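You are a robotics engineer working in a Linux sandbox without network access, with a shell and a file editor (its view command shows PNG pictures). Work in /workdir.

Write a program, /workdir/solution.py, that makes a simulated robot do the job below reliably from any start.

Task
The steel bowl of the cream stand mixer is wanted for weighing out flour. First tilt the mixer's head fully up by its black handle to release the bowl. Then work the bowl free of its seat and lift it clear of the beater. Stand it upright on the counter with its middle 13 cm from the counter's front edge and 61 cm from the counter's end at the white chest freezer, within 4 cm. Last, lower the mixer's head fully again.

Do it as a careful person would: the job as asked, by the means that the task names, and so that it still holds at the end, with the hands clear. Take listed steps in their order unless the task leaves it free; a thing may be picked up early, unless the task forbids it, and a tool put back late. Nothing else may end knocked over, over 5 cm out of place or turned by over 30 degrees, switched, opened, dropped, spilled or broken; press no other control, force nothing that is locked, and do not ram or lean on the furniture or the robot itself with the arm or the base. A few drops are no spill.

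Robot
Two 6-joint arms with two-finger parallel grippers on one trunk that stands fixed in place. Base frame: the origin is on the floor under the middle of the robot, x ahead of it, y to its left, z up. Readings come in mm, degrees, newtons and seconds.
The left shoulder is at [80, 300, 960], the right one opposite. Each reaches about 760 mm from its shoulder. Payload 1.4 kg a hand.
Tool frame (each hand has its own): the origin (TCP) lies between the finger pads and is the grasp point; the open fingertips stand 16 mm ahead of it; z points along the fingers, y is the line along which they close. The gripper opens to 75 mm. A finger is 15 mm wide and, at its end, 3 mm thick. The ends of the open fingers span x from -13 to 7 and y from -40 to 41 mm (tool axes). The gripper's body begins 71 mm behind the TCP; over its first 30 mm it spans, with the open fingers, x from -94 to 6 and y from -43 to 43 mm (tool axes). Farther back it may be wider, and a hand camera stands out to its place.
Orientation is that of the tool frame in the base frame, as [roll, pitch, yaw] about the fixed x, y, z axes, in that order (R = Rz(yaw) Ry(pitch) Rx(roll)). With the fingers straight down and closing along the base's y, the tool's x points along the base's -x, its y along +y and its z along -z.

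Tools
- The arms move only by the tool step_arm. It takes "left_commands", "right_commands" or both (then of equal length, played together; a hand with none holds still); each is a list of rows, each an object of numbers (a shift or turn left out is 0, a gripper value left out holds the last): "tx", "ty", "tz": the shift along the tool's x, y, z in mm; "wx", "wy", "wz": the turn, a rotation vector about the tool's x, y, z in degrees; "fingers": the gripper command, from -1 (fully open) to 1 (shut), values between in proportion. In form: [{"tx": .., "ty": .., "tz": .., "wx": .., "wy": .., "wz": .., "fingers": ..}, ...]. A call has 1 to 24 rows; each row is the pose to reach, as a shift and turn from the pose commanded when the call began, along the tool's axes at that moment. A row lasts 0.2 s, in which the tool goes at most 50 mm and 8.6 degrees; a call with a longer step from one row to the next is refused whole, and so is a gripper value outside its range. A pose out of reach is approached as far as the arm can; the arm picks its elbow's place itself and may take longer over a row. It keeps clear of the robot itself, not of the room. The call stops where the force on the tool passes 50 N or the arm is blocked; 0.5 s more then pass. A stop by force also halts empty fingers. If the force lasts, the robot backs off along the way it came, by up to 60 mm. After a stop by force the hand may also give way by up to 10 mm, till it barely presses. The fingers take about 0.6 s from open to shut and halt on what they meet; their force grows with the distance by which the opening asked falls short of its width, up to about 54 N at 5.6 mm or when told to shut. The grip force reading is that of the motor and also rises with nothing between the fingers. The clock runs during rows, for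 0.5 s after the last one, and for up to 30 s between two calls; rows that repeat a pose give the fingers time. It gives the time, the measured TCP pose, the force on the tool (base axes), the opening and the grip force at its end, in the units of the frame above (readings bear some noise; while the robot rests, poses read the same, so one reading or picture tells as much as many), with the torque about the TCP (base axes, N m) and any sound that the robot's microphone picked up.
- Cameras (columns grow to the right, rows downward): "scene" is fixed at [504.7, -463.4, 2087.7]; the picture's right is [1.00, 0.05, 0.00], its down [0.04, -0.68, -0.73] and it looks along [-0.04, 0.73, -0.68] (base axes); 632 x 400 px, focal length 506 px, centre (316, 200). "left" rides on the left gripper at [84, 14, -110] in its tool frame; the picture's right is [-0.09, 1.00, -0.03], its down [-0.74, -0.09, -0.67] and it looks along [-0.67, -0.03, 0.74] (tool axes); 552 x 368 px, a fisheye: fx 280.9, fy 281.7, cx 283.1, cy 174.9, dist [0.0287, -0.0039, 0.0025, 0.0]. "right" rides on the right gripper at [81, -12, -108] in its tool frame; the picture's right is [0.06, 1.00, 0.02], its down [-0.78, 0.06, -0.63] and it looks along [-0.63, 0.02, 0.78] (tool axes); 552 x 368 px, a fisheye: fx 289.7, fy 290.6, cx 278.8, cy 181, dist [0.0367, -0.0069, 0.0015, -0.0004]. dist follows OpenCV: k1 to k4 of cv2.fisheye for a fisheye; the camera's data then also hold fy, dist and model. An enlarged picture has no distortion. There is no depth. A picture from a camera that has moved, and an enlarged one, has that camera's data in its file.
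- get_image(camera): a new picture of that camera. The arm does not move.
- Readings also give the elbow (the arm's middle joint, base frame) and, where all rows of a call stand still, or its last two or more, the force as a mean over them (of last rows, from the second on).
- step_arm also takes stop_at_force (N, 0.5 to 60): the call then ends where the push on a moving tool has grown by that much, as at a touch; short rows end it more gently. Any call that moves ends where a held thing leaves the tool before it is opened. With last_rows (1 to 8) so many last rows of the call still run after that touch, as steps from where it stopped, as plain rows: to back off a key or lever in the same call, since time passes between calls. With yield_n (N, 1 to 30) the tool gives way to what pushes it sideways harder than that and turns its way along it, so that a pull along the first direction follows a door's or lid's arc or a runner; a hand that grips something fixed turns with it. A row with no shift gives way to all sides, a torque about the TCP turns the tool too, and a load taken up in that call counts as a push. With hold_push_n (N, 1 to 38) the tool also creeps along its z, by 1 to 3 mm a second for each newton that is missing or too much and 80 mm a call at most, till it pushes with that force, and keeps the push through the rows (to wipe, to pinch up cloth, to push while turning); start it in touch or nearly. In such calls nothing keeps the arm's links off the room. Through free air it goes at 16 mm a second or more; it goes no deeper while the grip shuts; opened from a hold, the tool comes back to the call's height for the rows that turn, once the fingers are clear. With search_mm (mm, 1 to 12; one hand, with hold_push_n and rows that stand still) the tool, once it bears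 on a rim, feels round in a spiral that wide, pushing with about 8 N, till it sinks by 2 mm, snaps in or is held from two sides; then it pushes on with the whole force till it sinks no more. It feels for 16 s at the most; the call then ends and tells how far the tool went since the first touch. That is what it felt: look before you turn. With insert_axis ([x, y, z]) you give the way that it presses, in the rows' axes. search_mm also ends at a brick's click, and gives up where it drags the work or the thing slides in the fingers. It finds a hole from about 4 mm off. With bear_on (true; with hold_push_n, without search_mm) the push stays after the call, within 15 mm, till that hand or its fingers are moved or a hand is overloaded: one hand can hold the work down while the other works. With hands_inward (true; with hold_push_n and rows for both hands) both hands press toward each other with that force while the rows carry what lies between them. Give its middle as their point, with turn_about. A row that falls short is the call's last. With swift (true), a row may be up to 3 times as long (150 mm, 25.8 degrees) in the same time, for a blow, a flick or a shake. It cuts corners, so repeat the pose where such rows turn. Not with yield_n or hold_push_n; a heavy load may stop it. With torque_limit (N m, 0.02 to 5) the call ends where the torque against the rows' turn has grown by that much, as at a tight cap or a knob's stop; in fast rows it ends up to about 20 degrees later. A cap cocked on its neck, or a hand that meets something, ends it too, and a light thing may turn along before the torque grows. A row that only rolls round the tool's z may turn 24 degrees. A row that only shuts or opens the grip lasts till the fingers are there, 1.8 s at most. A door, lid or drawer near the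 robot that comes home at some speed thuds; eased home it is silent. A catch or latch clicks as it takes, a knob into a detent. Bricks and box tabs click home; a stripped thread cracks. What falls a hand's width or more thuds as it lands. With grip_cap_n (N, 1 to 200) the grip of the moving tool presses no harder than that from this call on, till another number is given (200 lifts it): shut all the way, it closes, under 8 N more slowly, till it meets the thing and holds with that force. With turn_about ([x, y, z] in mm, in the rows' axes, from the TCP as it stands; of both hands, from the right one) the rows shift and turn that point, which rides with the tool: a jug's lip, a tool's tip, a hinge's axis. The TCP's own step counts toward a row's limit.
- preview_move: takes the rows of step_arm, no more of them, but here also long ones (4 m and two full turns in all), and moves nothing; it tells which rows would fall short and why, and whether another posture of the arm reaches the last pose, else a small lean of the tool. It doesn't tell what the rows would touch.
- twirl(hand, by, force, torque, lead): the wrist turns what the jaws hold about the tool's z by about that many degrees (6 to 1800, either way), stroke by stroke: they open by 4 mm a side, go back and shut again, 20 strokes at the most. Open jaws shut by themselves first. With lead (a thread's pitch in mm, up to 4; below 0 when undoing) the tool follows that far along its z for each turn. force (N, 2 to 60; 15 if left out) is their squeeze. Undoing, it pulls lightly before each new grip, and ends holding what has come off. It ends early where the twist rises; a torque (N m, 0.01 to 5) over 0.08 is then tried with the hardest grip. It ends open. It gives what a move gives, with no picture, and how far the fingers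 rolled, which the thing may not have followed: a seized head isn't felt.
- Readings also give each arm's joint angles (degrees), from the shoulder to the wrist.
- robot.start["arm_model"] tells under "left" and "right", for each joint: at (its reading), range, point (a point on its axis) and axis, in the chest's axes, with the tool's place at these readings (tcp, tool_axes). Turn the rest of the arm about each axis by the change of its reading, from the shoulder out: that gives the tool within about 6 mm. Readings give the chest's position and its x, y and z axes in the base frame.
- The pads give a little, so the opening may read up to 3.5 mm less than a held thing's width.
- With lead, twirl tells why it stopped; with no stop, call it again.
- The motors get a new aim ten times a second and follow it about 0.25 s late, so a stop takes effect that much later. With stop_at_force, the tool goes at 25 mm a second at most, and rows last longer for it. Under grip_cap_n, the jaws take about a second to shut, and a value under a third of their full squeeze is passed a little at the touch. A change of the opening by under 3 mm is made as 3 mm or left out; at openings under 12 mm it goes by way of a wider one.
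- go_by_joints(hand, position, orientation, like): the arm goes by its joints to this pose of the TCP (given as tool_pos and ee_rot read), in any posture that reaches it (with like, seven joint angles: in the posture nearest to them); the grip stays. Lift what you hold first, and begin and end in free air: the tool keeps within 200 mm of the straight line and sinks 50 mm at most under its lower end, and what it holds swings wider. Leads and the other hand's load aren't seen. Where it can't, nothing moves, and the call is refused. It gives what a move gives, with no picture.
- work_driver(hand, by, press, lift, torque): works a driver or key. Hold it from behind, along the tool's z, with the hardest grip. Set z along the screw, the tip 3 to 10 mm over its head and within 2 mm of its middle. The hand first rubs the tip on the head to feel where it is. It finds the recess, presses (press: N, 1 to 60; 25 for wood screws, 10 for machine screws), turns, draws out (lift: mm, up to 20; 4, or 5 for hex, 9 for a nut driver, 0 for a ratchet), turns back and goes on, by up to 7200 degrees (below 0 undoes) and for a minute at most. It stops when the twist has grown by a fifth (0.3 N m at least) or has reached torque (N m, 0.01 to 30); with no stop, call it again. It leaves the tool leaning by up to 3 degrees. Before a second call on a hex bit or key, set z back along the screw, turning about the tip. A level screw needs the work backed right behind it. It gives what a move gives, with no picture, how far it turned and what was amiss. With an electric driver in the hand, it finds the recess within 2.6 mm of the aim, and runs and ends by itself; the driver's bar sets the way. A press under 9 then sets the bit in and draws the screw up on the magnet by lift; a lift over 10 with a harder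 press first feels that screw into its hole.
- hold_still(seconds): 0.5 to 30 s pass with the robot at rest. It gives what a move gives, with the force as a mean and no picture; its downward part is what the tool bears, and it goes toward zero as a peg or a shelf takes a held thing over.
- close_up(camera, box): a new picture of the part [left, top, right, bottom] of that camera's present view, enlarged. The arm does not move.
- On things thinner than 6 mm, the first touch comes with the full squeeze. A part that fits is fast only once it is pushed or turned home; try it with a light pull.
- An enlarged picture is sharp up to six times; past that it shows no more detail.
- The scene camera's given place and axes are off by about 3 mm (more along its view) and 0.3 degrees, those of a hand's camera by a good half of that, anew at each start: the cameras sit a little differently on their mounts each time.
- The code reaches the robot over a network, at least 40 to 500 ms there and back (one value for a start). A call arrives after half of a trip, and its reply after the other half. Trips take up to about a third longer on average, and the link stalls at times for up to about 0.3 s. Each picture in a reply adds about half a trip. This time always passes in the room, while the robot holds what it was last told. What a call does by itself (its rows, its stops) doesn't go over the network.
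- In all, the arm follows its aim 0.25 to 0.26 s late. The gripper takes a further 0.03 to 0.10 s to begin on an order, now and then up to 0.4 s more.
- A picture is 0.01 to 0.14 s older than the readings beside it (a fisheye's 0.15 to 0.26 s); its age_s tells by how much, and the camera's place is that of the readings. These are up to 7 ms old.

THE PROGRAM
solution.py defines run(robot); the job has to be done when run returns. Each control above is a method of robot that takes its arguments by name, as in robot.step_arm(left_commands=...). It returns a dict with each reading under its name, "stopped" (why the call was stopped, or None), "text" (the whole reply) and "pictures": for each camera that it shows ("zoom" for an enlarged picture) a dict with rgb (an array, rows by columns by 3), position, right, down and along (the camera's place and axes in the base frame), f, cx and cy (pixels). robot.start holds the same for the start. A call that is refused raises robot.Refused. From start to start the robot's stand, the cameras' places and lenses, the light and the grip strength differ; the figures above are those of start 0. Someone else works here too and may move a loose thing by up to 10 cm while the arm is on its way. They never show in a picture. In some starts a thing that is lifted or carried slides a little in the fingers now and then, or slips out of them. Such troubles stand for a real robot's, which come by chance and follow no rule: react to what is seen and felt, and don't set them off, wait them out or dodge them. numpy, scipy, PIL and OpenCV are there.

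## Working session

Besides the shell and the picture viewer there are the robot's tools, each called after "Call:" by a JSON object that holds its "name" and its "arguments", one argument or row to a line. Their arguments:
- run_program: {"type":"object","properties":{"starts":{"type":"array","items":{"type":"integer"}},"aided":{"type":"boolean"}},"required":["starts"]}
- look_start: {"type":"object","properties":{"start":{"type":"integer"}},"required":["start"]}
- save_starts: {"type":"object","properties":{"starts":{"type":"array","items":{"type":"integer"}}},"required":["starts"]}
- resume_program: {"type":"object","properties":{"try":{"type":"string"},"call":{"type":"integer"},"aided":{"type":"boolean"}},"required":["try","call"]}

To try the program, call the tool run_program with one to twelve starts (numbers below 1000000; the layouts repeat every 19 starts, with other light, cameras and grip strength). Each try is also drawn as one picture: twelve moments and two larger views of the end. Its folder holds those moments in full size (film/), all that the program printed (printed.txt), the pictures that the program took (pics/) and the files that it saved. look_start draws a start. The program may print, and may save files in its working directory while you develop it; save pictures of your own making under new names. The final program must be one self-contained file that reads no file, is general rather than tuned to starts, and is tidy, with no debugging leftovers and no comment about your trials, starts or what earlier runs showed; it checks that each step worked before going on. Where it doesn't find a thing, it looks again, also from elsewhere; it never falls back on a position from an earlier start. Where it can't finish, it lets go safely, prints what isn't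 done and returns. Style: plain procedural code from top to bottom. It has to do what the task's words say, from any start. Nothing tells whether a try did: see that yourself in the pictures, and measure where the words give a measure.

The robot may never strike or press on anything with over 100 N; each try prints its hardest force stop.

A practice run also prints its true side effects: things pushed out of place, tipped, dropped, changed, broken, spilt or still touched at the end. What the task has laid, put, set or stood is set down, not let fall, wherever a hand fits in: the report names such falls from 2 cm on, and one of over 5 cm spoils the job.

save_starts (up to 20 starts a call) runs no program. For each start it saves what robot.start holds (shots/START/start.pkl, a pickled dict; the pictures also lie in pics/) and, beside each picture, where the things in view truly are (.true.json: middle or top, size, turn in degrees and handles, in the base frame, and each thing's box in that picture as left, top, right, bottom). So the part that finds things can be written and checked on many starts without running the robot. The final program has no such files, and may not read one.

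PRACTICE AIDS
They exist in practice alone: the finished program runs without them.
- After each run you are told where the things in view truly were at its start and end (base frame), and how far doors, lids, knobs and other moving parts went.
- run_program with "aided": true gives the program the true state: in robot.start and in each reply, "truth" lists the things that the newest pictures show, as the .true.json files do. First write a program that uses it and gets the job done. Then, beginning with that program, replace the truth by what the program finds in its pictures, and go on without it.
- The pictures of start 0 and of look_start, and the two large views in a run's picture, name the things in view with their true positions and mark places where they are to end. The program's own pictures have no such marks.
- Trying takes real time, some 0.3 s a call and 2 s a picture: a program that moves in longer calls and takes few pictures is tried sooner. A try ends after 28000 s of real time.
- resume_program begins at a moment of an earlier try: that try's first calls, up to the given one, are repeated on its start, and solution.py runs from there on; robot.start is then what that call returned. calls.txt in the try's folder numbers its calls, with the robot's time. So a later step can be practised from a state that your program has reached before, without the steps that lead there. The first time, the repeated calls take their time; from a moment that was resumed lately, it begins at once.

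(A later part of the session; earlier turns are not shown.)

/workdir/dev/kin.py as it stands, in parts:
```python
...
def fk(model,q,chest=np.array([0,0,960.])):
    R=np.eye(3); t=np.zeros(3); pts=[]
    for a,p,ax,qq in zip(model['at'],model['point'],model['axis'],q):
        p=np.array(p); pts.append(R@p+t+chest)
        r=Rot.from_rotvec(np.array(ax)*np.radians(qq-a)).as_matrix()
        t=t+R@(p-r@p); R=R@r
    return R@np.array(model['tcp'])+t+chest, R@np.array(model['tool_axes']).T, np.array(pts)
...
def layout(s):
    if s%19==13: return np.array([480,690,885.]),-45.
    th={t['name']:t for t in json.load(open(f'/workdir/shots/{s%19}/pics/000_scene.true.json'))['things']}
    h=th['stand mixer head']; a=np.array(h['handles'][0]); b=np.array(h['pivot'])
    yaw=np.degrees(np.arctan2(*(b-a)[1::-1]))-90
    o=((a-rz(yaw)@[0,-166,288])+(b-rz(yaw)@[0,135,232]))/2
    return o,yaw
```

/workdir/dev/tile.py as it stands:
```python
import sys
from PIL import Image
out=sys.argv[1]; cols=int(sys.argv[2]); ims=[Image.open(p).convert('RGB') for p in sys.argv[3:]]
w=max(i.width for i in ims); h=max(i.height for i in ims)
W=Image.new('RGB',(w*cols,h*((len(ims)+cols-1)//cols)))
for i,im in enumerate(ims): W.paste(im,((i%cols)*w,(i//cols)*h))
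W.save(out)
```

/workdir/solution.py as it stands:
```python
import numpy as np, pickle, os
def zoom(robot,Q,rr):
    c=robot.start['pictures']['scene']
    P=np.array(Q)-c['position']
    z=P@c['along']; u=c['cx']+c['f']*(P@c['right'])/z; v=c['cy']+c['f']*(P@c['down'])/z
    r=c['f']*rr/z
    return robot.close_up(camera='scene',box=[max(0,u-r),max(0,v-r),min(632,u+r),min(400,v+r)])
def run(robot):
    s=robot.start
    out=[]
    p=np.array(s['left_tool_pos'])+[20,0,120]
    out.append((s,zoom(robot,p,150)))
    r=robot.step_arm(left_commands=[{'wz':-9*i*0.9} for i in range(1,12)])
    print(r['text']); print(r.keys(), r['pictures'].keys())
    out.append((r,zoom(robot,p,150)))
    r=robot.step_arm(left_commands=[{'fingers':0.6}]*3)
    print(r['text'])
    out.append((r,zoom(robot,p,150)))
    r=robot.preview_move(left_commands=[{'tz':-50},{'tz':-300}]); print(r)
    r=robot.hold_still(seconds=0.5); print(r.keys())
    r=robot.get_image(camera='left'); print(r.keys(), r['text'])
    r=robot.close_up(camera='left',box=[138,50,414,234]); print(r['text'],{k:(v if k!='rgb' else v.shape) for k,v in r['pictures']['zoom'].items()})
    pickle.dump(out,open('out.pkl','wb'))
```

Call:
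{"name": "run_program", "arguments": {
  "starts": [7],
  "aided": true
}}

```text
start 7: the program ran to its end; ended at 11 s after 9 calls; force stops 0; side effects: none; picture: runs/003_start7/film.png
truly, at the start (base frame, mm): stand mixer head middle [659.0, 439.0, 1175.0], turned to -0.0 degrees (shut 0.0, open 50.0); mixer bowl middle [535.0, 425.0, 1005.0], turned -95.0 degrees; pantry counter top [419.0, -26.0, 889.0], turned -91.0 degrees; stand mixer beater middle [578.0, 441.0, 1020.0], turned to 0.0 degrees (shut 0.0, open 180.0); floor cloth middle [499.0, -529.0, 890.0], its own corners [[347.0, -367.0, 890.0], [339.0, -669.0, 890.0], [642.0, -684.0, 890.0], [651.0, -382.0, 892.0]], 100% lying open; blender speed dial middle [611.0, 220.0, 974.0], turned to 0.0 degrees (shut 0.0, open 120.0); sponge middle [599.0, 44.0, 905.0]; blender middle [704.0, 218.0, 964.0], turned -91.0 degrees; flour drawer middle [556.0, 473.0, 753.0], slid to 0.0 (shut 0.0, open 407.0); blender jug middle [703.0, 193.0, 1142.0], turned -91.0 degrees; stand mixer middle [648.0, 439.0, 1001.0], turned -91.0 degrees; grocery drawer middle [535.0, -560.0, 753.0], slid to 0.0 (shut 0.0, open 407.0)
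truly, at the end (base frame, mm): stand mixer head middle [659.0, 439.0, 1175.0], turned to -0.0 degrees (shut 0.0, open 50.0); mixer bowl middle [535.0, 425.0, 1005.0], turned -95.0 degrees; pantry counter top [419.0, -26.0, 889.0], turned -91.0 degrees; stand mixer beater middle [578.0, 441.0, 1020.0], turned to 0.0 degrees (shut 0.0, open 180.0); floor cloth middle [499.0, -529.0, 890.0], its own corners [[347.0, -367.0, 890.0], [339.0, -669.0, 890.0], [642.0, -684.0, 890.0], [651.0, -382.0, 892.0]], 100% lying open; blender speed dial middle [611.0, 220.0, 974.0], turned to 0.0 degrees (shut 0.0, open 120.0); sponge middle [599.0, 44.0, 905.0]; blender middle [704.0, 218.0, 964.0], turned -91.0 degrees; flour drawer middle [556.0, 473.0, 753.0], slid to 0.0 (shut 0.0, open 407.0); blender jug middle [703.0, 193.0, 1142.0], turned -91.0 degrees; stand mixer middle [648.0, 439.0, 1001.0], turned -91.0 degrees; grocery drawer middle [535.0, -560.0, 753.0], slid to 0.0 (shut 0.0, open 407.0)
truly, parts that move: stand mixer head turns from 0 (shut) to 50 (open) degrees: -0 at the start, -0 to -0 on the way, -0 at the end; stand mixer beater turns from 0 (shut) to 180 (open) degrees: 0 at the start, 0 to 0 on the way, 0 at the end; blender speed dial turns from 0 (shut) to 120 (open) degrees: 0 at the start, 0 to 0 on the way, 0 at the end; flour drawer slides from 0 (shut) to 407 (open) mm: 0 at the start, 0 to 0 on the way, 0 at the end; grocery drawer slides from 0 (shut) to 407 (open) mm: 0 at the start, 0 to 0 on the way, 0 at the end
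er', 'centre': [578.0, 441.0, 1020.0], 'moves': 'turns', 'axis': [0.0, 0.0, 1.0], 'pivot': [578.0, 441.0, 1077.0], 'now': 0.0, 'shut_open': [0.0, 180.0]}, {'name': 'floor cloth', 'centre': [499.0, -529.0, 890.0], 'corners': [[347.0, -367.0, 890.0], [339.0, -669.0, 890.0], [642.0, -684.0, 890.0], [651.0, -382.0, 892.0]], 'top_z': 893.0, 'own_corners': [[347.0, -367.0, 890.0], [339.0, -669.0, 890.0], [642.0, -684.0, 890.0], [651.0, -382.0, 892.0]], 'lies_open': 1.0}, {'name': 'blender speed dial', 'centre': [611.0, 220.0, 974.0], 'handles': [[612.0, 220.0, 974.0]], 'moves': 'turns', 'axis': [1.0, -0.02, -0.06], 'pivot': [622.0, 220.0, 973.0], 'now': 0.0, 'shut_open': [0.0, 120.0]}, {'name': 'sponge', 'centre': [599.0, 44.0, 905.0], 'corners': [[557.0, 77.0, 906.0], [586.0, -8.0, 918.0], [642.0, 11.0, 892.0], [613.0, 96.0, 892.0]], 'top_z': 921.0}, {'name': 'blender', 'centre': [704.0, 218.0, 964.0], 'size': [170.0, 170.0, 150.0], 'yaw': -91.0, 'tilt': 0, 'foot_top_z': [889.0, 1039.0]}, {'name': 'flour drawer', 'centre': [556.0, 473.0, 753.0], 'handles': [[317.0, 478.0, 775.0]], 'moves': 'slides', 'axis': [-1.0, 0.02, 0.0], 'now': 0.0, 'shut_open': [0.0, 407.0]}, {'name': 'blender jug', 'centre': [703.0, 193.0, 1142.0], 'size': [190.0, 136.0, 205.0], 'yaw': -91.0, 'tilt': 0, 'foot_top_z': [1039.0, 1244.0], 'handles': [[701.0, 110.0, 1166.0]]}, {'name': 'stand mixer', 'centre': [648.0, 439.0, 1001.0], 'size': [254.0, 350.0, 224.0], 'yaw': -91.0, 'tilt': 0, 'foot_top_z': [889.0, 1113.0]}, {'name': 'grocery drawer', 'centre': [535.0, -560.0, 753.0], 'handles': [[296.0, -556.0, 775.0]], 'moves': 'slides', 'axis': [-1.0, 0.02, 0.0], 'now': 0.0, 'shut_open': [0.0, 407.0]}], 'pictures': {}}
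dict_keys(['stopped', 'text', 'clock', 'left_tool_pos', 'left_ee_rot', 'left_ft_force', 'left_mean force', 'left_ft_torque', 'left_grip_width', 'left_finger_force', 'left_joint angles', 'left_elbow', 'right_tool_pos', 'right_ee_rot', 'right_ft_force', 'right_mean force', 'right_ft_torque', 'right_grip_width', 'right_finger_force', 'right_joint angles', 'right_elbow', 'chest position', 'chest axes', 'truth', 'pictures'])
dict_keys(['stopped', 'text', 'taken', 'truth', 'pictures']) taken
1.68 times; it has an f, cx and cy of its own {'position': array([ 297.5,  224.8, 1138.8]), 'right': array([-0.978 ,  0.2081,  0.0095]), 'down': array([0.1646, 0.7439, 0.6477]), 'along': array([ 0.1278,  0.6351, -0.7618]), 'f': 462.8, 'cx': 282.8, 'cy': 369.7, 'age_s': 0.254, 'rgb': (552, 552, 3)}
```

```bash
cd /workdir; grep -v '^right\|^chest' runs/003_start7/printed.txt | cut -c1-700 | head -30; cat runs/003_start7/calls.txt; ls runs/003_start7/pics | grep png | tr '\n' ' '
cat >> dev/kin.py <<'E'
def proj(c,P):
    d=np.asarray(P,float)-c['position']; x=d@c['right']; y=d@c['down']; z=d@c['along']
    if c.get('model')=='fisheye':
        r=np.hypot(x,y)+1e-9; t=np.arctan2(r,z); k=c['dist']; td=t*(1+k[0]*t**2+k[1]*t**4+k[2]*t**6+k[3]*t**8)
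        return np.stack([c['cx']+c['f']*td*x/r,c['cy']+c['fy']*td*y/r],-1)
    return np.stack([c['cx']+c['f']*x/z,c['cy']+c.get('fy',c['f'])*y/z],-1)
def pose(r,h): return np.array(r[h+'_tool_pos']),Rot.from_euler('xyz',r[h+'_ee_rot'],degrees=True).as_matrix()
E
cat > dev/t1.py <<'E'
from kin import *
import cv2
out=pickle.load(open('/workdir/runs/003_start7/out.pkl','rb'))
ims=[]
for k,(r,z) in enumerate(out):
    c=z['pictures']['zoom']; p,R=pose(r,'left')
    im=(255*(c['rgb'][:,:,::-1]/255.)**0.55).astype(np.uint8).copy()
    for a in range(-100,151,50):
        for zz in range(-300,1,50):
            q=[a,0,zz] if k==0 else [0,a,zz]
            u=proj(c,p+R@q); cv2.circle(im,tuple(int(round(x)) for x in u),2,(0,0,255) if a else (0,255,0),-1)
    ims.append(im)
ims.append(cv2.copyMakeBorder(out[2][0]['pictures']['left']['rgb'][:,:,::-1],0,32,0,80,0) if 'left' in out[2][0]['pictures'] else ims[0]*0)
cv2.imwrite('t.png',np.vstack([np.hstack(ims[:2]),np.hstack(ims[2:])]))
E
cd dev; python3 t1.py
```

```text
clock: 3.7
left_tool_pos: [308.2, 297.9, 1032.7]
left_ee_rot: [180.0, -0.3, -91.9]
left_ft_force: [3.8, 0.6, 2.0]
left_ft_torque: [-0.01, 0.01, -0.08]
left_grip_width: 75.0
left_finger_force: 0.1
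left_joint angles: [-9.7, -3.1, 0.0, 95.7, 87.5, 89.7, 78.4]
left_elbow: [65.9, 300.9, 1224.1]
left joints allow a turn about the tool's z of: [210.0, -30.0]
dict_keys(['stopped', 'text', 'clock', 'left_tool_pos', 'left_ee_rot', 'left_ft_force', 'left_ft_torque', 'left_grip_width', 'left_finger_force', 'left_joint angles', 'left_elbow', 'right_tool_pos', 'right_ee_rot', 'right_ft_force', 'right_ft_torque', 'right_grip_width', 'right_finger_force', 'right_joint angles', 'right_elbow', "left joints allow a turn about the tool's z of", 'chest position', 'chest axes', 'truth', 'pictures']) dict_keys([])
clock: 6.5
left_tool_pos: [307.4, 297.7, 1032.0]
left_ee_rot: [179.9, -0.4, -91.6]
left_ft_force: [1.1, 0.4, 0.9]
left_mean force: [1.33, -0.4, 0.45]
left_ft_torque: [0.05, -0.04, -0.02]
left_grip_width: 15.0
left_finger_force: 0.0
left_joint angles: [-9.8, -3.2, 0.0, 95.9, 87.5, 89.7, 78.7]
left_elbow: [65.1, 300.9, 1224.0]
left joints allow a turn about the tool's z of: [210.0, -30.0]
{'stopped': None, 'text': 'left hand would fall short: row 1, 2 (row 1: joint 4 at its end (1 is at the shoulder); short by 49.0 mm and 0.0 degrees; no clear posture reaches the last pose from here)', 'left hand would fall short': 'row 1, 2 (row 1: joint 4 at its end (1 is at the shoulder); short by 49.0 mm and 0.0 degrees; no clear posture reaches the last pose from here)', 'truth': [{'name': 'stand mixer head', 'centre': [659.0, 439.0, 1175.0], 'handles': [[482.0, 443.0, 1177.0]], 'moves': 'turns', 'axis': [0.02, 1.0, 0.0], 'pivot': [783.0, 436.0, 1121.0], 'now': -0.0, 'shut_open': [0.0, 50.0]}, {'name': 'mixer bowl', 'centre': [535.0, 425.0, 1005.0], 'size': [237.0, 200.0, 150.0], 'yaw': 
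dict_keys(['stopped', 'text', 'clock', 'left_tool_pos', 'left_ee_rot', 'left_ft_force', 'left_mean force', 'left_ft_torque', 'left_grip_width', 'left_finger_force', 'left_joint angles', 'left_elbow', 'right_tool_pos', 'right_ee_rot', 'right_ft_force', 'right_mean force', 'right_ft_torque', 'right_grip_width', 'right_finger_force', 'right_joint angles', 'right_elbow', 'chest position', 'chest axes', 'truth', 'pictures'])
dict_keys(['stopped', 'text', 'taken', 'truth', 'pictures']) taken
1.68 times; it has an f, cx and cy of its own {'position': array([ 297.5,  224.8, 1138.8]), 'right': array([-0.978 ,  0.2081,  0.0095]), 'down': array([0.1646, 0.7439, 0.6477]), 'along': array([ 0.1278,  0.6351, -0.7618]), 'f': 462.8, 'cx': 282.8, 'cy': 369.7, 'age_s': 0.254, 'rgb': (552, 552, 3)}
1 0.3 s close_up
2 3.7 s step_arm
3 4.2 s close_up
4 6.5 s step_arm
5 7.0 s close_up
6 7.8 s preview_move
7 9.3 s hold_still
8 9.8 s get_image
9 10.5 s close_up
000_left.png 000_right.png 000_scene.png 001_zoom.png 003_zoom.png 006_zoom.png 009_left.png 010_zoom.png 
```

View /workdir/dev/t.png

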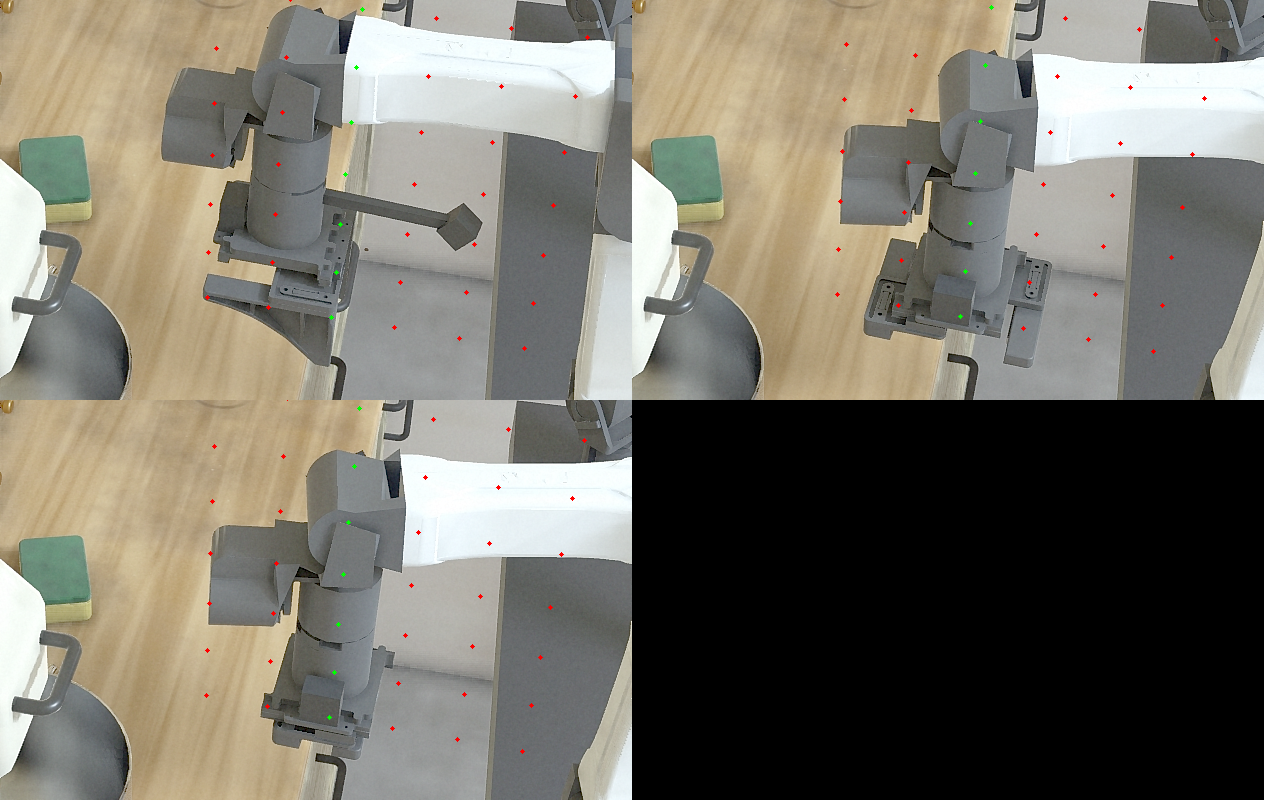

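```bash
cd /workdir; mkdir -p parts
cat > parts/a_base.py <<'E'
"""Tilt the mixer's head up, stand its bowl on the counter, and lower the head again.

Lengths are in mm, angles in degrees. A pose is a 4 x 4 matrix in the robot's base frame.
The mixer's own frame has its origin on the counter under the middle of its foot, x to the
right of someone who faces it, y toward its back and z up.
"""
import itertools
from types import SimpleNamespace

import cv2
import numpy as np
from scipy.spatial.transform import Rotation

# The robot's arm.
UPPER_ARM, FOREARM, FOREARM_CRANK, WRIST_LINK = 264.0, 252.2, np.radians(13.76), 74.0
WRIST_TO_TCP = np.array([44.0, 0.0, 166.3])
JOINT_LOW = np.array([-148.0, -88.0, 2.0, -88.0, 2.0, -118.0])
JOINT_HIGH = np.array([173.0, 118.0, 175.0, 88.0, 178.0, 118.0])
SIDE = {"left": 1, "right": -1}
UP = np.array([0.0, 0.0, 1.0])

# The mixer's shape, in its own frame, with the head down.
HINGE = np.array([0.0, 135.0, 232.0])
BAR = np.array([0.0, -170.0, 288.0])
FULL_TILT = 50.0
SEAT = np.array([0.0, -95.0, 41.0])
BOWL_RADIUS, BOWL_HEIGHT = 99.0, 150.0


# ---------------------------------------------------------------- poses

def shift(x, y=None, z=None):
    pose = np.eye(4)
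    pose[:3, 3] = x if y is None else (x, y, z)
    return pose


def turn(x=0.0, y=0.0, z=0.0):
    pose = np.eye(4)
    pose[:3, :3] = cv2.Rodrigues(np.radians([x, y, z]).astype(float))[0]
    return pose


def turn_of(pose):
    return Rotation.from_matrix(pose[:3, :3]).as_rotvec(degrees=True)


def about(point, motion):
    return shift(point) @ motion @ shift(-np.asarray(point))


def inverse(pose):
    return np.linalg.inv(pose)


def apply(pose, points):
    return np.asarray(points, float) @ pose[:3, :3].T + pose[:3, 3]


def length(vectors):
    return np.linalg.norm(vectors, axis=-1)


def unit(vectors):
    return vectors / (length(vectors)[..., None] + 1e-12)


def nudged(pose, offset):
    """The pose shifted by offset[:3] and turned in place by offset[3:], in base axes."""
    return shift(offset[:3]) @ about(pose[:3, 3], turn(*offset[3:])) @ pose


def offset_between(start, end):
    return np.r_[end[:3, 3] - start[:3, 3], turn_of(end @ inverse(start))]


def line(start, end, step=20.0, step_turn=5.0):
    """Poses on the straight way from start (left out) to end."""
    offset = offset_between(start, end)
    count = int(max(length(offset[:3]) / step, length(offset[3:]) / step_turn)) + 1
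    return [nudged(start, offset * k / count) for k in range(1, count + 1)]


def head_pose(mixer, tilt):
    return mixer @ about(HINGE, turn(x=-tilt))


# ---------------------------------------------------------------- the arm's geometry

def joints_for(hand, poses):
    """Joint angles for tool poses, and how far inside the arm's limits they lie."""
    side, poses = SIDE[hand], np.asarray(poses)
    tool_x, tool_y, tool_z, tcp = (poses[..., :3, k] for k in range(4))
    wrist = tcp - poses[..., :3, :3] @ WRIST_TO_TCP - [60, 300 * side, 960]
    swing = np.arctan2(wrist[..., 1], wrist[..., 0])
    ahead = unit(wrist * [1, 1, 0])
    pitch = np.arctan2(-tool_z[..., 2], (tool_z * ahead).sum(-1))
    bend = np.arcsin(np.clip((tool_z * np.cross(UP, ahead)).sum(-1), -1, 1))
    top = ahead * np.sin(pitch)[..., None] + UP * np.cos(pitch)[..., None]
    roll = np.arctan2((tool_y * top).sum(-1), -(tool_x * top).sum(-1))
    out = length(wrist[..., :2]) - 20 - WRIST_LINK * np.cos(pitch)
    high = wrist[..., 2] + WRIST_LINK * np.sin(pitch)
    spare = UPPER_ARM + FOREARM - np.hypot(out, high)
    span = np.clip(np.hypot(out, high), 20, UPPER_ARM + FOREARM - 1e-6)
    upper = np.arctan2(high, out) + np.arccos(
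        (UPPER_ARM ** 2 + span ** 2 - FOREARM ** 2) / (2 * UPPER_ARM * span))
    elbow = FOREARM_CRANK + np.arccos(
        (span ** 2 - UPPER_ARM ** 2 - FOREARM ** 2) / (2 * UPPER_ARM * FOREARM))
    joints = np.degrees(np.stack([-side * swing, np.pi / 2 - upper, elbow, pitch + upper - elbow,
                                  np.pi / 2 + side * bend, -side * roll], -1))
    margin = np.minimum(joints - JOINT_LOW, JOINT_HIGH - joints).min(-1)
    return joints, np.minimum(margin, spare)


def arm_at(hand, joints):
    """Tool poses for rows of joint angles, with elbow, wrist joint and wrist motor."""
    side, q = SIDE[hand], np.radians(np.atleast_2d(joints)).T[..., None]
    ahead = np.cos(q[0]) * [1, 0, 0] - side * np.sin(q[0]) * [0, 1, 0]
    across = np.cross(UP, ahead)
    slope, pitch = q[1] + q[2] - FOREARM_CRANK, q[1] + q[2] + q[3] - np.pi / 2
    elbow = [60, 300 * side, 960] + 20 * ahead + UPPER_ARM * (np.sin(q[1]) * ahead + np.cos(q[1]) * UP)
    knuckle = elbow + FOREARM * (np.sin(slope) * ahead + np.cos(slope) * UP)
    link, top = np.cos(pitch) * ahead - np.sin(pitch) * UP, np.sin(pitch) * ahead + np.cos(pitch) * UP
    bend, roll = side * (q[4] - np.pi / 2), -side * q[5]
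    tool_z = np.cos(bend) * link + np.sin(bend) * across
    tool_y = np.cos(roll) * np.cross(top, tool_z) + np.sin(roll) * top
    poses = np.tile(np.eye(4), (len(ahead), 1, 1))
    poses[:, :3, :3] = np.stack([np.cross(tool_y, tool_z), tool_y, tool_z], -1)
    wrist = knuckle + WRIST_LINK * link
    poses[:, :3, 3] = wrist + poses[:, :3, :3] @ WRIST_TO_TCP
    return poses, elbow, knuckle, wrist + 68 * top


def arm_balls(hand, joints, opening, fingers=True):
    """Middles and radii of balls that cover the forearm and the hand."""
    poses, elbow, knuckle, motor = arm_at(hand, joints)
    jaw = [(-12, 16, -52, 18), (-45, 10, -55, 13), (-80, 10, -60, 14), (-15, 18, -70, 18), (-70, 18, -70, 18)]
    if fingers:
        jaw += [(-3, 3, 10, 7), (-7, 6, -8, 10), (-10, 10, -28, 14)]
    balls = [(x, side * (opening / 2 + y), z, r) for x, y, z, r in jaw for side in (1, -1)]
    balls += [(x, y, -88, 22) for x in (-74, -14) for y in (-24, 24)]
    balls += [(-44, 0, -120, 34), (-44, 0, -165, 36), (-85, 0, -100, 20),
              (20, 0, -110, 14), (50, 0, -110, 16), (84, 0, -110, 30)]
    balls = np.array(balls, float)
    hand_middles = np.einsum("nij,kj->nki", poses[:, :3, :3], balls[:, :3]) + poses[:, None, :3, 3]
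    arm_middles = np.stack([elbow + (knuckle - elbow) * k / 5 for k in range(6)] + [motor], 1)
    return np.concatenate([hand_middles, arm_middles], 1), np.r_[balls[:, 3], np.full(7, 42.0)]


def box_distance(points, low, high):
    outside = np.maximum(np.asarray(low) - points, points - np.asarray(high))
    return length(np.maximum(outside, 0)) + np.minimum(outside.max(-1), 0)


def drum_distance(points, foot, radius, height):
    local = points - foot
    flat = np.stack([length(local[..., :2]), local[..., 2]], -1)
    return box_distance(flat, (-radius, 0), (radius, height))


def room_distance(job, points, tilt, bowl):
    """Distance of points from the counter, the mixer, its neighbours' strip and the bowl."""
    local = apply(inverse(job.mixer), points)
    on_head = apply(inverse(head_pose(job.mixer, tilt)), points)
    distances = [local[..., 2],
                 box_distance(local, (-127, -175, 0), (127, 175, 45)),
                 box_distance(local, (-65, 45, 0), (65, 175, 240)),
                 box_distance(local, (135, -30, 0), (2000, 400, 400)),
                 box_distance(on_head, (-65, -140, 232), (65, 175, 345)),
                 box_distance(on_head, BAR - (52, 7, 7), BAR + (52, 35, 7)),
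                 drum_distance(on_head, (0, -70, 76), 55, 160)]
    if bowl is not None:
        distances.append(drum_distance(apply(inverse(bowl), points), (0, 0, 0), 104, BOWL_HEIGHT))
    return np.min(distances, 0)


def clearance(job, hand, joints, opening, tilt, bowl, fingers=True):
    """For each row of joint angles, the least gap between the arm and the room."""
    middles, radii = arm_balls(hand, joints, opening, fingers)
    return (room_distance(job, middles, tilt, bowl) - radii).min(-1)


# ---------------------------------------------------------------- moving

def tool_pose(job, hand):
    pose = shift(job.reading[hand + "_tool_pos"])
    pose[:3, :3] = Rotation.from_euler("xyz", job.reading[hand + "_ee_rot"], degrees=True).as_matrix()
    return pose


def joints_now(job, hand):
    return np.delete(job.reading[hand + "_joint angles"], 2)


def opening_now(job, hand):
    return job.reading[hand + "_grip_width"]


def follow(job, hand, poses, opening=None, **options):
    """Command the hand through the poses, one row each. False if the robot stopped it."""
    for first in range(0, len(poses), 24):
        rows, part = [], poses[first:first + 24]
        for pose in part:
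            step = inverse(job.aim[hand]) @ pose
            row = dict(zip(("tx", "ty", "tz", "wx", "wy", "wz"), np.r_[step[:3, 3], turn_of(step)].tolist()))
            if opening is not None:
                row["fingers"] = float(1 - opening / 37.5)
            rows.append(row)
        job.reading = job.robot.step_arm(**{hand + "_commands": rows}, **options)
        if job.reading["stopped"]:
            job.aim[hand] = tool_pose(job, hand)
            return False
        job.aim[hand] = part[-1]
    return True


def set_fingers(job, hand, opening, **options):
    follow(job, hand, [job.aim[hand]] * 3, opening, **options)


def go_straight(job, hand, target, step=15.0, within=2.5, **options):
    """Bring the read pose to the target, making up for the joints' softness."""
    for _ in range(3):
        offset = offset_between(tool_pose(job, hand), target)
        if length(offset[:3]) < within and length(offset[3:]) < within:
            break
        if not follow(job, hand, line(job.aim[hand], nudged(job.aim[hand], offset), step), **options):
            return False
    return True


def joint_way(stops):
    way = [stops[0]]
    for start, end in zip(stops, stops[1:]):
        way += list(np.linspace(start, end, int(np.abs(end - start).sum() / 6) + 2)[1:])
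    return np.array(way)


def travel(job, hand, target, opening):
    """Take the empty hand through free air to the target, round whatever is in the way."""
    start, end = joints_now(job, hand), joints_for(hand, target)[0]
    widest = max(opening, opening_now(job, hand))
    wanted = min(40, clearance(job, hand, [start, end], widest, job.tilt, job.bowl).min() - 1)
    chance = np.random.default_rng(0)
    best_cost, best = np.inf, None
    for spread in np.linspace(0, 40, 250):
        vias = [np.clip(start + (end - start) * k / 3 + chance.normal(0, spread, 6), JOINT_LOW + 3, JOINT_HIGH - 3)
                for k in (1, 2)]
        way = joint_way([start, *vias, end])
        lack = max(0, wanted - clearance(job, hand, way, widest, job.tilt, job.bowl).min())
        cost = length(np.diff(way, axis=0)).sum() + 20 * lack
        if cost < best_cost and lack < max(wanted - 10, 3):
            best_cost, best = cost, way
        if lack == 0:
            break
    if best is None:
        raise RuntimeError("the arm finds no free way")
    poses = list(arm_at(hand, best)[0])
    rows = [pose for a, b in zip([job.aim[hand]] + poses, poses) for pose in line(a, b, 40, 8)]
    if not follow(job, hand, rows + rows[-1:], opening):
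        raise RuntimeError("the arm was stopped on its way: " + job.reading["stopped"])
    go_straight(job, hand, target, within=4)

E
cat > parts/x_explore.py <<'E'
import pickle
def truth(job):
    return {t['name']:t for t in job.reading['truth']}
def show(job,hand,tag):
    r=job.reading; t=truth(job)
    print(tag,'t',r['clock'],'err',offset_between(job.aim[hand],tool_pose(job,hand)).round(1).tolist(),'F',r.get(hand+'_mean force',r[hand+'_ft_force']),'w',r[hand+'_grip_width'],r[hand+'_finger_force'],
      'head',t.get('stand mixer head',{}).get('now'),'bowl',[t.get('mixer bowl',{}).get(k) for k in('centre','tilt','yaw')],r['stopped'] or '',[l for l in r['text'].split('\n') if not l.startswith(('left','right','chest','clock'))])
def zoom(robot,Q,rr):
    c=robot.start['pictures']['scene']
    P=np.array(Q)-c['position']
    z=P@c['along']; u=c['cx']+c['f']*(P@c['right'])/z; v=c['cy']+c['f']*(P@c['down'])/z
    r=c['f']*rr/z
    return robot.close_up(camera='scene',box=[max(0,u-r),max(0,v-r),min(632,u+r),min(400,v+r)])

def bar_grip(job, tilt, pitch, slant, roll):
    pose = job.mixer @ turn(x=-pitch) @ turn(z=slant) @ turn(x=-90) @ turn(z=roll)
    pose[:3, 3] = apply(head_pose(job.mixer, tilt), BAR)
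    return pose

def rim_grip(bowl, azimuth, pitch, way, depth=22):
    return bowl @ turn(z=azimuth) @ shift(BOWL_RADIUS - 1, 0, BOWL_HEIGHT - depth) @ turn(z=90 * way) @ turn(y=90 + pitch)

def run(robot):
    job=SimpleNamespace(robot=robot,reading=robot.start,tilt=0.,bowl=None)
    job.aim={h:tool_pose(job,h) for h in SIDE}
    t=truth(job); h=t['stand mixer head']; a=np.array(h['handles'][0]); b=np.array(h['pivot'])
    yaw=np.degrees(np.arctan2(*(b-a)[1::-1]))-90
    job.mixer=shift(b)@turn(z=yaw)@shift(-HINGE); job.bowl=job.mixer@shift(SEAT)
    hand='left'; slant=-15; roll=0
    go_straight(job,hand,shift(0,0,120)@tool_pose(job,hand),30,10)
    g=lambda tilt: bar_grip(job,tilt,5-22*tilt/50,slant,roll)
    travel(job,hand,g(0)@shift(0,0,-70),50); show(job,hand,'pre')
    robot.get_image(camera=hand); zoom(robot,g(0)[:3,3],120)
    go_straight(job,hand,g(0),8); show(job,hand,'at')
    robot.get_image(camera=hand); zoom(robot,g(0)[:3,3],100)
    set_fingers(job,hand,0); show(job,hand,'shut')
    robot.get_image(camera=hand)
    off=offset_between(g(0),job.aim[hand])
    for a,b in((0,5),(5,10),(10,20),(20,30),(30,40),(40,46),(46,50),(50,53),(53,56)):
        ok=follow(job,hand,[nudged(g(x),off) for x in list(np.arange(a+1,b+.1,1))+[b,b]]); show(job,hand,f'tilt{b}')
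        if not ok: break
    robot.get_image(camera=hand); zoom(robot,g(50)[:3,3],100)
    follow(job,hand,line(job.aim[hand],tool_pose(job,hand),5)); show(job,hand,'relax')
    set_fingers(job,hand,28); show(job,hand,'open')
    robot.get_image(camera=hand); zoom(robot,g(50)[:3,3],100)
    go_straight(job,hand,tool_pose(job,hand)@shift(0,0,-70),8); show(job,hand,'back')
    robot.get_image(camera=hand); zoom(robot,g(0)[:3,3]+[80,0,0],300)
    job.reading=robot.hold_still(seconds=5); show(job,hand,'wait')
E
cat parts/a_base.py parts/x_explore.py > solution.py
cat > dev/t2.py <<'E'
import sys; sys.path.insert(0,'/workdir')
from solution import *
import kin,pickle
d=pickle.load(open('/workdir/shots/0/start.pkl','rb'))
for h in SIDE:
    q=np.array([20,10,100,30,60,70.]); P=arm_at(h,q)[0]; print(joints_for(h,P), P[0,:3,3], kin.fk(d['arm_model'][h],np.insert(q,2,0))[0])
o,yaw=kin.layout(1); job=SimpleNamespace(mixer=shift(o)@turn(z=yaw))
for t in (0,25,50,56): print(joints_for('left',bar_grip(job,t,5-22*t/50,-15,0)))
print(joints_for('left',bar_grip(job,0,5,-15,0)@shift(0,0,-70)))
E
cd dev; python3 t2.py
```

```text
(array([[ 20.,  10., 100.,  30.,  60.,  70.]]), array([48.])) [ 425.14202476   40.50767216 1031.72712976] [ 425.21756269   40.49498328 1031.79362645]
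(array([[ 20.,  10., 100.,  30.,  60.,  70.]]), array([48.])) [ 425.14202476  -40.50767216 1031.72712976] [ 425.13966786  -40.48817408 1031.7572529 ]
(array([  9.39127867, -20.1262259 , 128.80297115, -13.82702637,
        84.73608119,  90.85118169]), np.float64(27.148818305100548))
(array([  7.72298832,  -7.74336103, 101.00978056,  -9.10417306,
        83.06063479,  89.14949419]), np.float64(28.85050581470675))
(array([ 5.65082258, 20.37310206, 57.94431562, -4.94265578, 80.77418416,
       88.21645344]), np.float64(29.783546564803743))
(array([ 5.22564503, 31.95853901, 38.99338748, -0.18293657, 80.2873746 ,
       88.09095059]), np.float64(12.458003783378047))
(array([  7.40002927, -37.33873113, 136.0296109 ,  -3.82266938,
        82.75198645,  90.68151432]), np.float64(27.318485676920545))
```

Call:
{"name": "run_program", "arguments": {
  "starts": [1],
  "aided": true
}}

```text
start 1: the program ran to its end; ended at 59 s after 33 calls; force stops 0; side effects: none; picture: runs/004_start1/film.png
truly, at the start (base frame, mm): stand mixer head middle [641.0, 176.0, 1165.0], turned to -0.0 degrees (shut 0.0, open 50.0); mixer bowl middle [514.0, 154.0, 995.0], turned -93.0 degrees; first twine drawer middle [536.0, -310.0, 719.0], slid to 0.0 (shut 0.0, open 407.0); sponge middle [604.0, -309.0, 896.0]; flour drawer middle [537.0, 206.0, 743.0], slid to 0.0 (shut 0.0, open 407.0); stand mixer beater middle [560.0, 175.0, 1011.0], turned to 0.0 degrees (shut 0.0, open 180.0); second twine drawer middle [536.0, -310.0, 537.0], slid to 0.0 (shut 0.0, open 407.0); stand mixer middle [630.0, 175.0, 991.0], turned -90.0 degrees
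truly, at the end (base frame, mm): stand mixer head middle [727.0, 176.0, 1241.0], turned to 50.0 degrees (shut 0.0, open 50.0); mixer bowl middle [514.0, 154.0, 995.0], turned -93.0 degrees; stand mixer beater middle [556.0, 175.0, 1204.0], turned to 0.0 degrees (shut 0.0, open 180.0); first twine drawer middle [536.0, -310.0, 719.0], slid to 0.0 (shut 0.0, open 407.0); stand mixer speed dial middle [777.0, 104.0, 1186.0], turned to 0.0 degrees (shut 0.0, open 120.0); blender lid middle [692.0, -44.0, 1242.0], turned -90.0 degrees; sponge middle [604.0, -309.0, 896.0]; blender jug middle [692.0, -69.0, 1132.0], turned -90.0 degrees; second twine drawer middle [536.0, -310.0, 537.0], slid to 0.0 (shut 0.0, open 407.0); blender drive middle [692.0, -44.0, 1026.0], turned to -0.0 degrees (shut 0.0, open 180.0); stand mixer middle [630.0, 175.0, 991.0], turned -90.0 degrees
truly, parts that move: stand mixer head turns from 0 (shut) to 50 (open) degrees: -0 at the start, -0 to 50 on the way, 50 at the end; first twine drawer slides from 0 (shut) to 407 (open) mm: 0 at the start, 0 to 0 on the way, 0 at the end; flour drawer slides from 0 (shut) to 407 (open) mm: 0 at the start, 0 to 0 on the way, 0 at the end; stand mixer beater turns from 0 (shut) to 180 (open) degrees: 0 at the start, 0 to 0 on the way, 0 at the end; second twine drawer slides from 0 (shut) to 407 (open) mm: 0 at the start, 0 to 0 on the way, 0 at the end; blender speed dial turns from 0 (shut) to 120 (open) degrees: 0 at the start, 0 to 0 on the way, 0 at the end; stand mixer speed dial turns from 0 (shut) to 120 (open) degrees: 0 at the start, 0 to 0 on the way, 0 at the end; blender drive turns from 0 (shut) to 180 (open) degrees: -0 at the start, -0 to -0 on the way, -0 at the end
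pre t 16.3 err [-0.2, 1.5, 2.3, 0.5, 0.1, 0.3] F [0.3, 0.8, 1.9] w 50.0 0.1 head -0.0 bowl [[514.0, 154.0, 995.0], 0, -93.0]  []
at t 21.1 err [0.6, 0.7, -4.0, 0.3, 0.3, -0.0] F [-3.2, 0.2, -3.6] w 50.0 0.0 head -0.0 bowl [[514.0, 154.0, 995.0], 0, -93.0]  []
shut t 23.2 err [0.4, -0.3, -1.5, -0.2, -0.1, -0.1] F [0.49, 0.39, 0.07] w 10.8 52.2 head 0.0 bowl [[514.0, 154.0, 995.0], 0, -93.0]  []
tilt5 t 25.5 err [-4.6, -0.2, -26.9, -0.3, 5.2, -0.4] F [-10.51, 2.83, -6.31] w 10.8 52.1 head 0.0 bowl [[514.0, 154.0, 995.0], 0, -93.0]  []
tilt10 t 27.6 err [-11.6, -0.8, -49.1, -0.2, 10.8, -1.1] F [-19.34, 5.86, -9.84] w 10.8 51.9 head 0.6 bowl [[514.0, 154.0, 995.0], 0, -93.0]  []
tilt20 t 30.6 err [-11.1, -0.5, -29.4, -0.1, 8.0, -1.2] F [-17.87, 5.2, -5.84] w 10.8 52.3 head 14.4 bowl [[514.0, 154.0, 995.0], 0, -93.0]  []
tilt30 t 33.7 err [-8.6, -0.4, -18.3, 0.5, 4.9, -1.1] F [-13.02, 4.17, -5.15] w 10.8 52.0 head 26.6 bowl [[514.0, 154.0, 995.0], 0, -93.0]  []
tilt40 t 36.7 err [-6.3, 0.0, -13.7, 0.9, 3.8, -1.0] F [-10.86, 2.92, -5.01] w 10.8 52.1 head 37.6 bowl [[514.0, 154.0, 995.0], 0, -93.0]  []
tilt46 t 39.0 err [-4.5, -0.1, -10.8, 1.0, 3.4, -0.8] F [-11.86, 3.24, -6.95] w 10.8 52.2 head 44.5 bowl [[514.0, 154.0, 995.0], 0, -93.0]  []
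tilt50 t 40.9 err [-2.9, -0.2, -8.5, 1.1, 2.3, -0.5] F [-5.66, 2.1, -3.27] w 10.8 51.9 head 49.2 bowl [[514.0, 154.0, 995.0], 0, -93.0]  []
tilt53 t 42.5 err [-6.4, 0.0, -12.5, 1.3, 4.7, -0.7] F [-22.25, 3.25, -13.39] w 10.8 52.2 head 50.0 bowl [[515.0, 154.0, 998.0], 1, -93.0]  []
tilt56 t 44.2 err [-5.9, -0.1, -14.6, 1.2, 6.2, -0.9] F [-20.26, 3.15, -10.51] w 10.8 51.7 head 50.0 bowl [[519.0, 154.0, 1006.0], 2, -93.0]  []
relax t 46.1 err [-6.5, -0.1, -1.8, 0.3, 1.9, -0.5] F [-4.4, 2.5, 1.5] w 10.8 52.1 head 50.0 bowl [[517.0, 154.0, 1003.0], 2, -93.0]  []
open t 48.1 err [-18.9, -1.2, 0.0, 0.5, 4.2, -1.8] F [-11.89, 2.49, -4.6] w 28.1 1.2 head 50.0 bowl [[514.0, 154.0, 995.0], 0, -93.0]  []
back t 52.3 err [5.0, -1.0, -6.2, 0.1, 0.2, 0.2] F [5.2, -1.9, 4.2] w 27.9 0.0 head 50.0 bowl [[514.0, 154.0, 995.0], 0, -93.0]  []
wait t 58.5 err [5.2, -1.1, -6.4, 0.1, 0.2, 0.2] F [2.12, -0.69, 0.45] w 27.9 0.0 head 50.0 bowl [[514.0, 154.0, 995.0], 0, -93.0]  []
```

```bash
cd /workdir; python3 dev/tile.py dev/t.png 3 $(ls runs/004_start1/pics/*.png | tail -n +4)
```

```text
(no output)
```

View /workdir/dev/t.png

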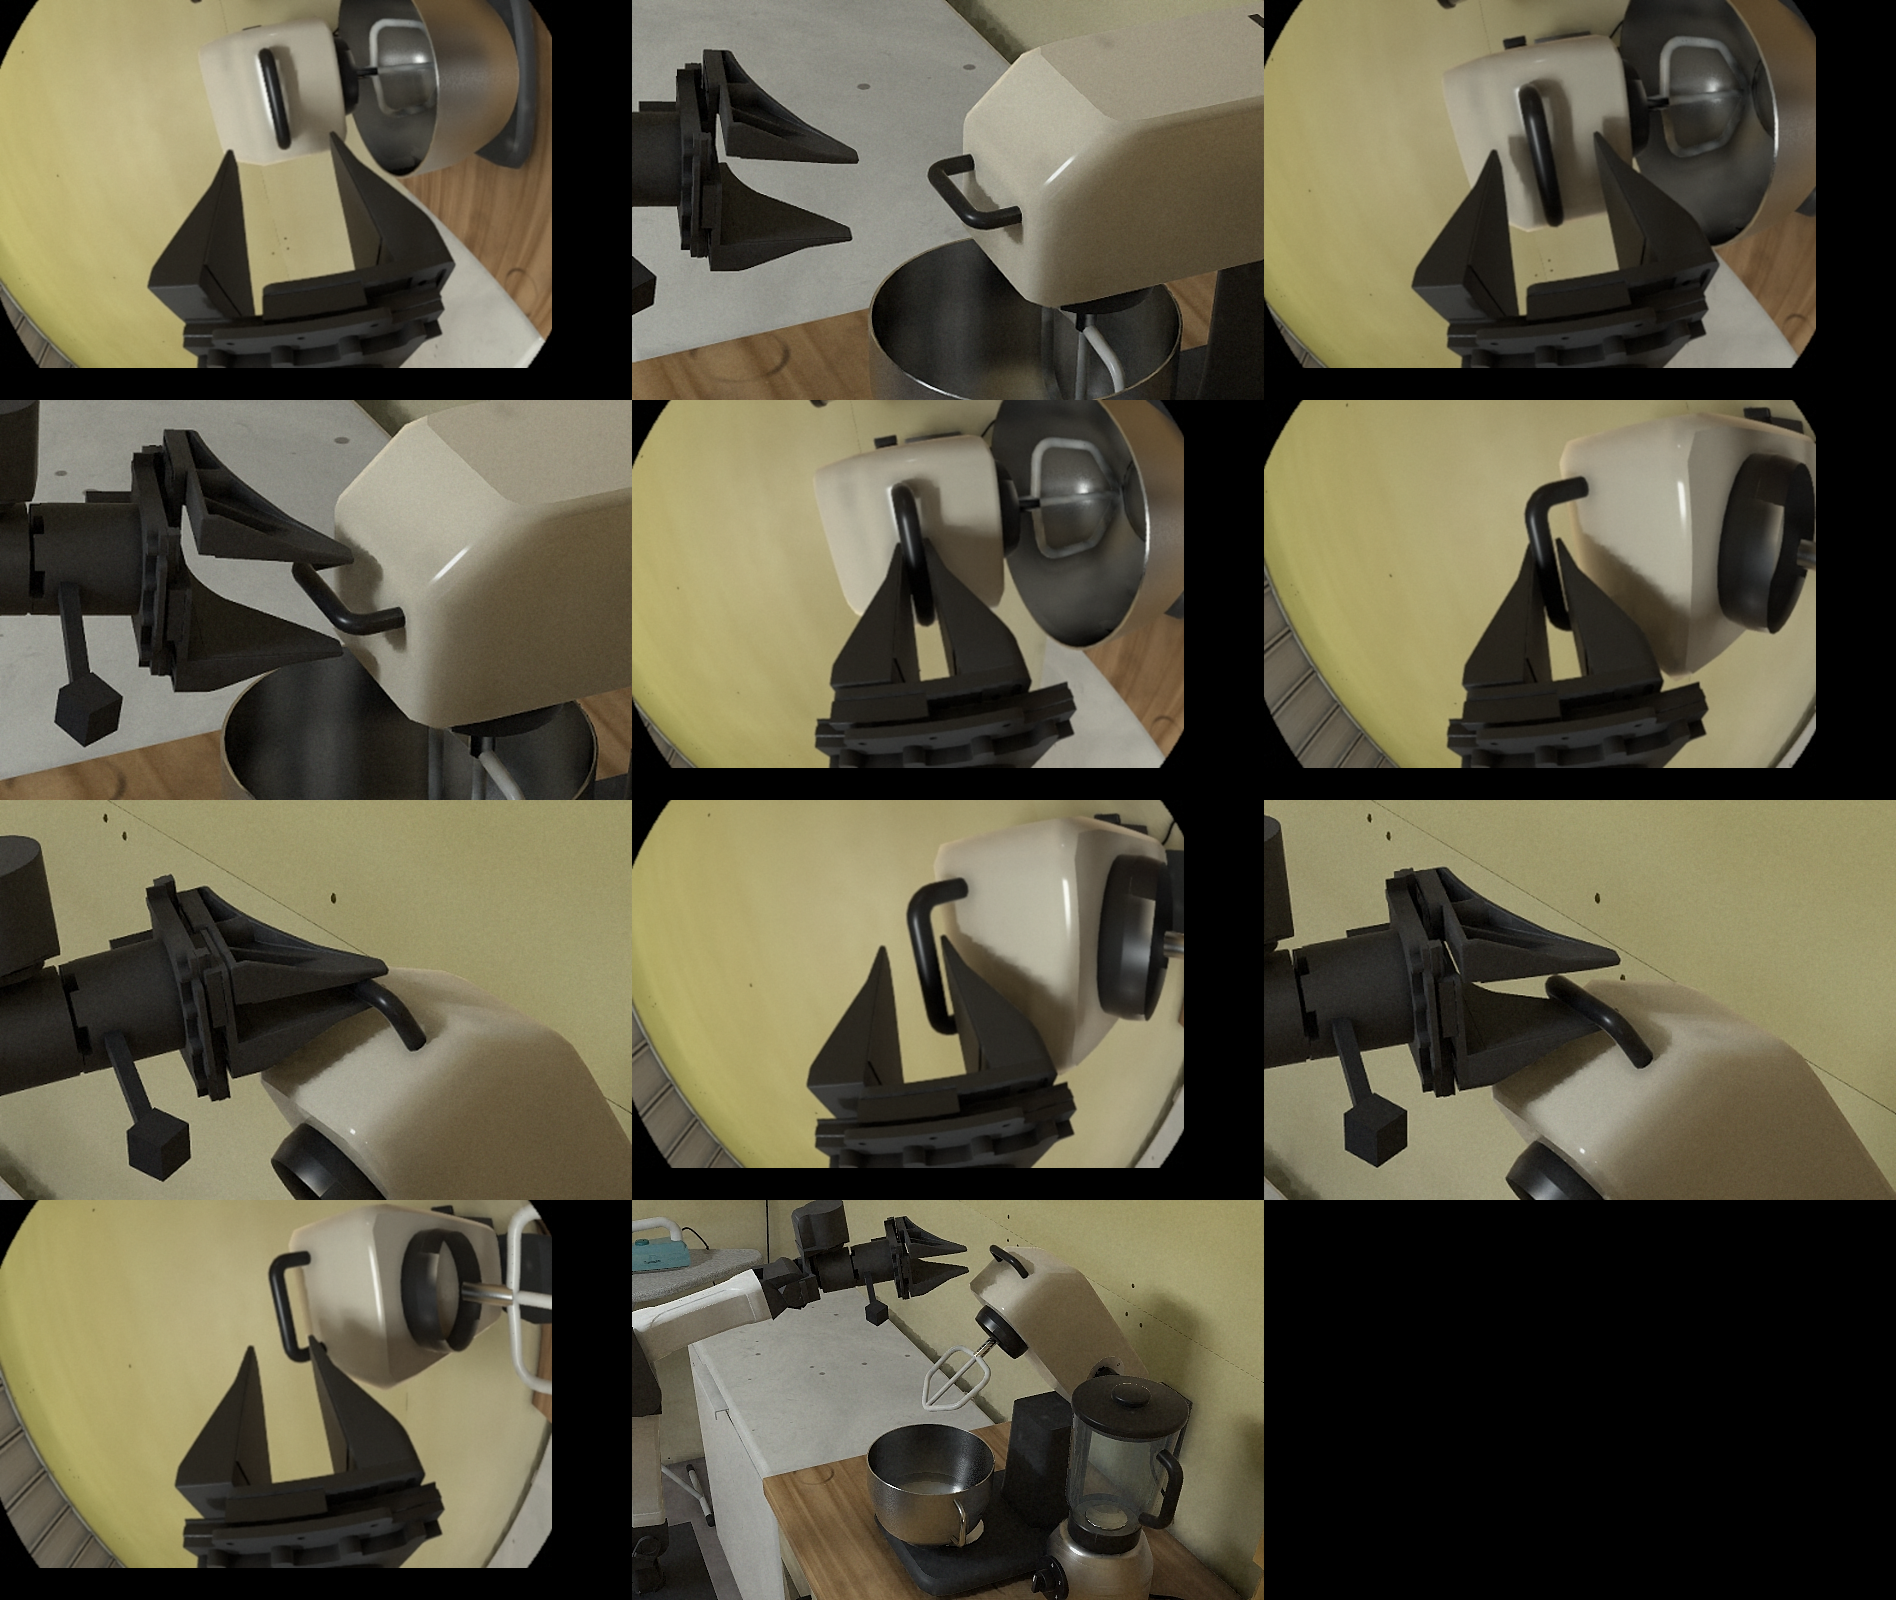

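```bash
cd /workdir
python3 - <<'E'
s=open('/workdir/parts/x_explore.py').read()
s=s[:s.index('def run(robot)')]
s=s.replace("    r=job.reading; t=truth(job)\n","    r=job.reading; t=truth(job); LOG.append((tag,hand,job.aim[hand],{k:v for k,v in r.items() if k!='pictures'})); pickle.dump(LOG,open('log.pkl','wb'))\n").replace("import pickle\n","import pickle\nLOG=[]\n")
s+='''
def true_bowl(job):
    b=truth(job)['mixer bowl']; return shift(b['centre'])@turn(z=b['yaw'])@shift(-18.5,0,-75)
def setup(robot):
    job=SimpleNamespace(robot=robot,reading=robot.hold_still(seconds=0.5),tilt=0.,bowl=None)
    job.aim={h:tool_pose(job,h) for h in SIDE}
    t=truth(job); h=t['stand mixer head']; a=np.array(h['handles'][0]); b=np.array(h['pivot'])
    yaw=np.degrees(np.arctan2(*(b-a)[1::-1]))-90
    job.mixer=shift(b)@turn(z=yaw)@shift(-HINGE); job.bowl=true_bowl(job); job.tilt=h['now']
    robot.start['pictures']=robot.get_image(camera='scene')['pictures']
    return job
'''
open('/workdir/parts/x_common.py','w').write(s)
E
cat > dev/t3.py <<'E'
import sys; sys.path.insert(0,'/workdir')
from solution import *
import kin
for s in range(19):
    o,yaw=kin.layout(s); job=SimpleNamespace(mixer=shift(o)@turn(z=yaw)); bowl=job.mixer@shift(SEAT); goal=job.mixer@shift(295,-179,0)
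    for hand in SIDE:
      for way in (1,-1):
        res=[]
        for pitch in range(80,20,-5):
            for az in range(-180,180,10):
                if abs(az)<25: continue
                g=rim_grip(bowl,az,pitch,way)
                q,m=joints_for(hand,[g,g@shift(0,0,-75),shift(0,0,40)@g])
                if m.min()<8 or clearance(job,hand,q,50,50,None).min()<15: continue
                ds=[]
                for d in range(-90,91,15):
                    g2=rim_grip(goal,az+d,pitch,way); q,m=joints_for(hand,[g2,g2@shift(0,0,-90),shift(0,0,60)@g2])
                    if m.min()>8 and clearance(job,hand,q,50,50,None).min()>15: ds.append(d)
                if ds: res.append((pitch,az,min(ds),max(ds)))
            if len(res)>=2: break
        if res: print(s,hand,way,res[:4])
E
cd dev; python3 t3.py
```

```text
(no output)
```

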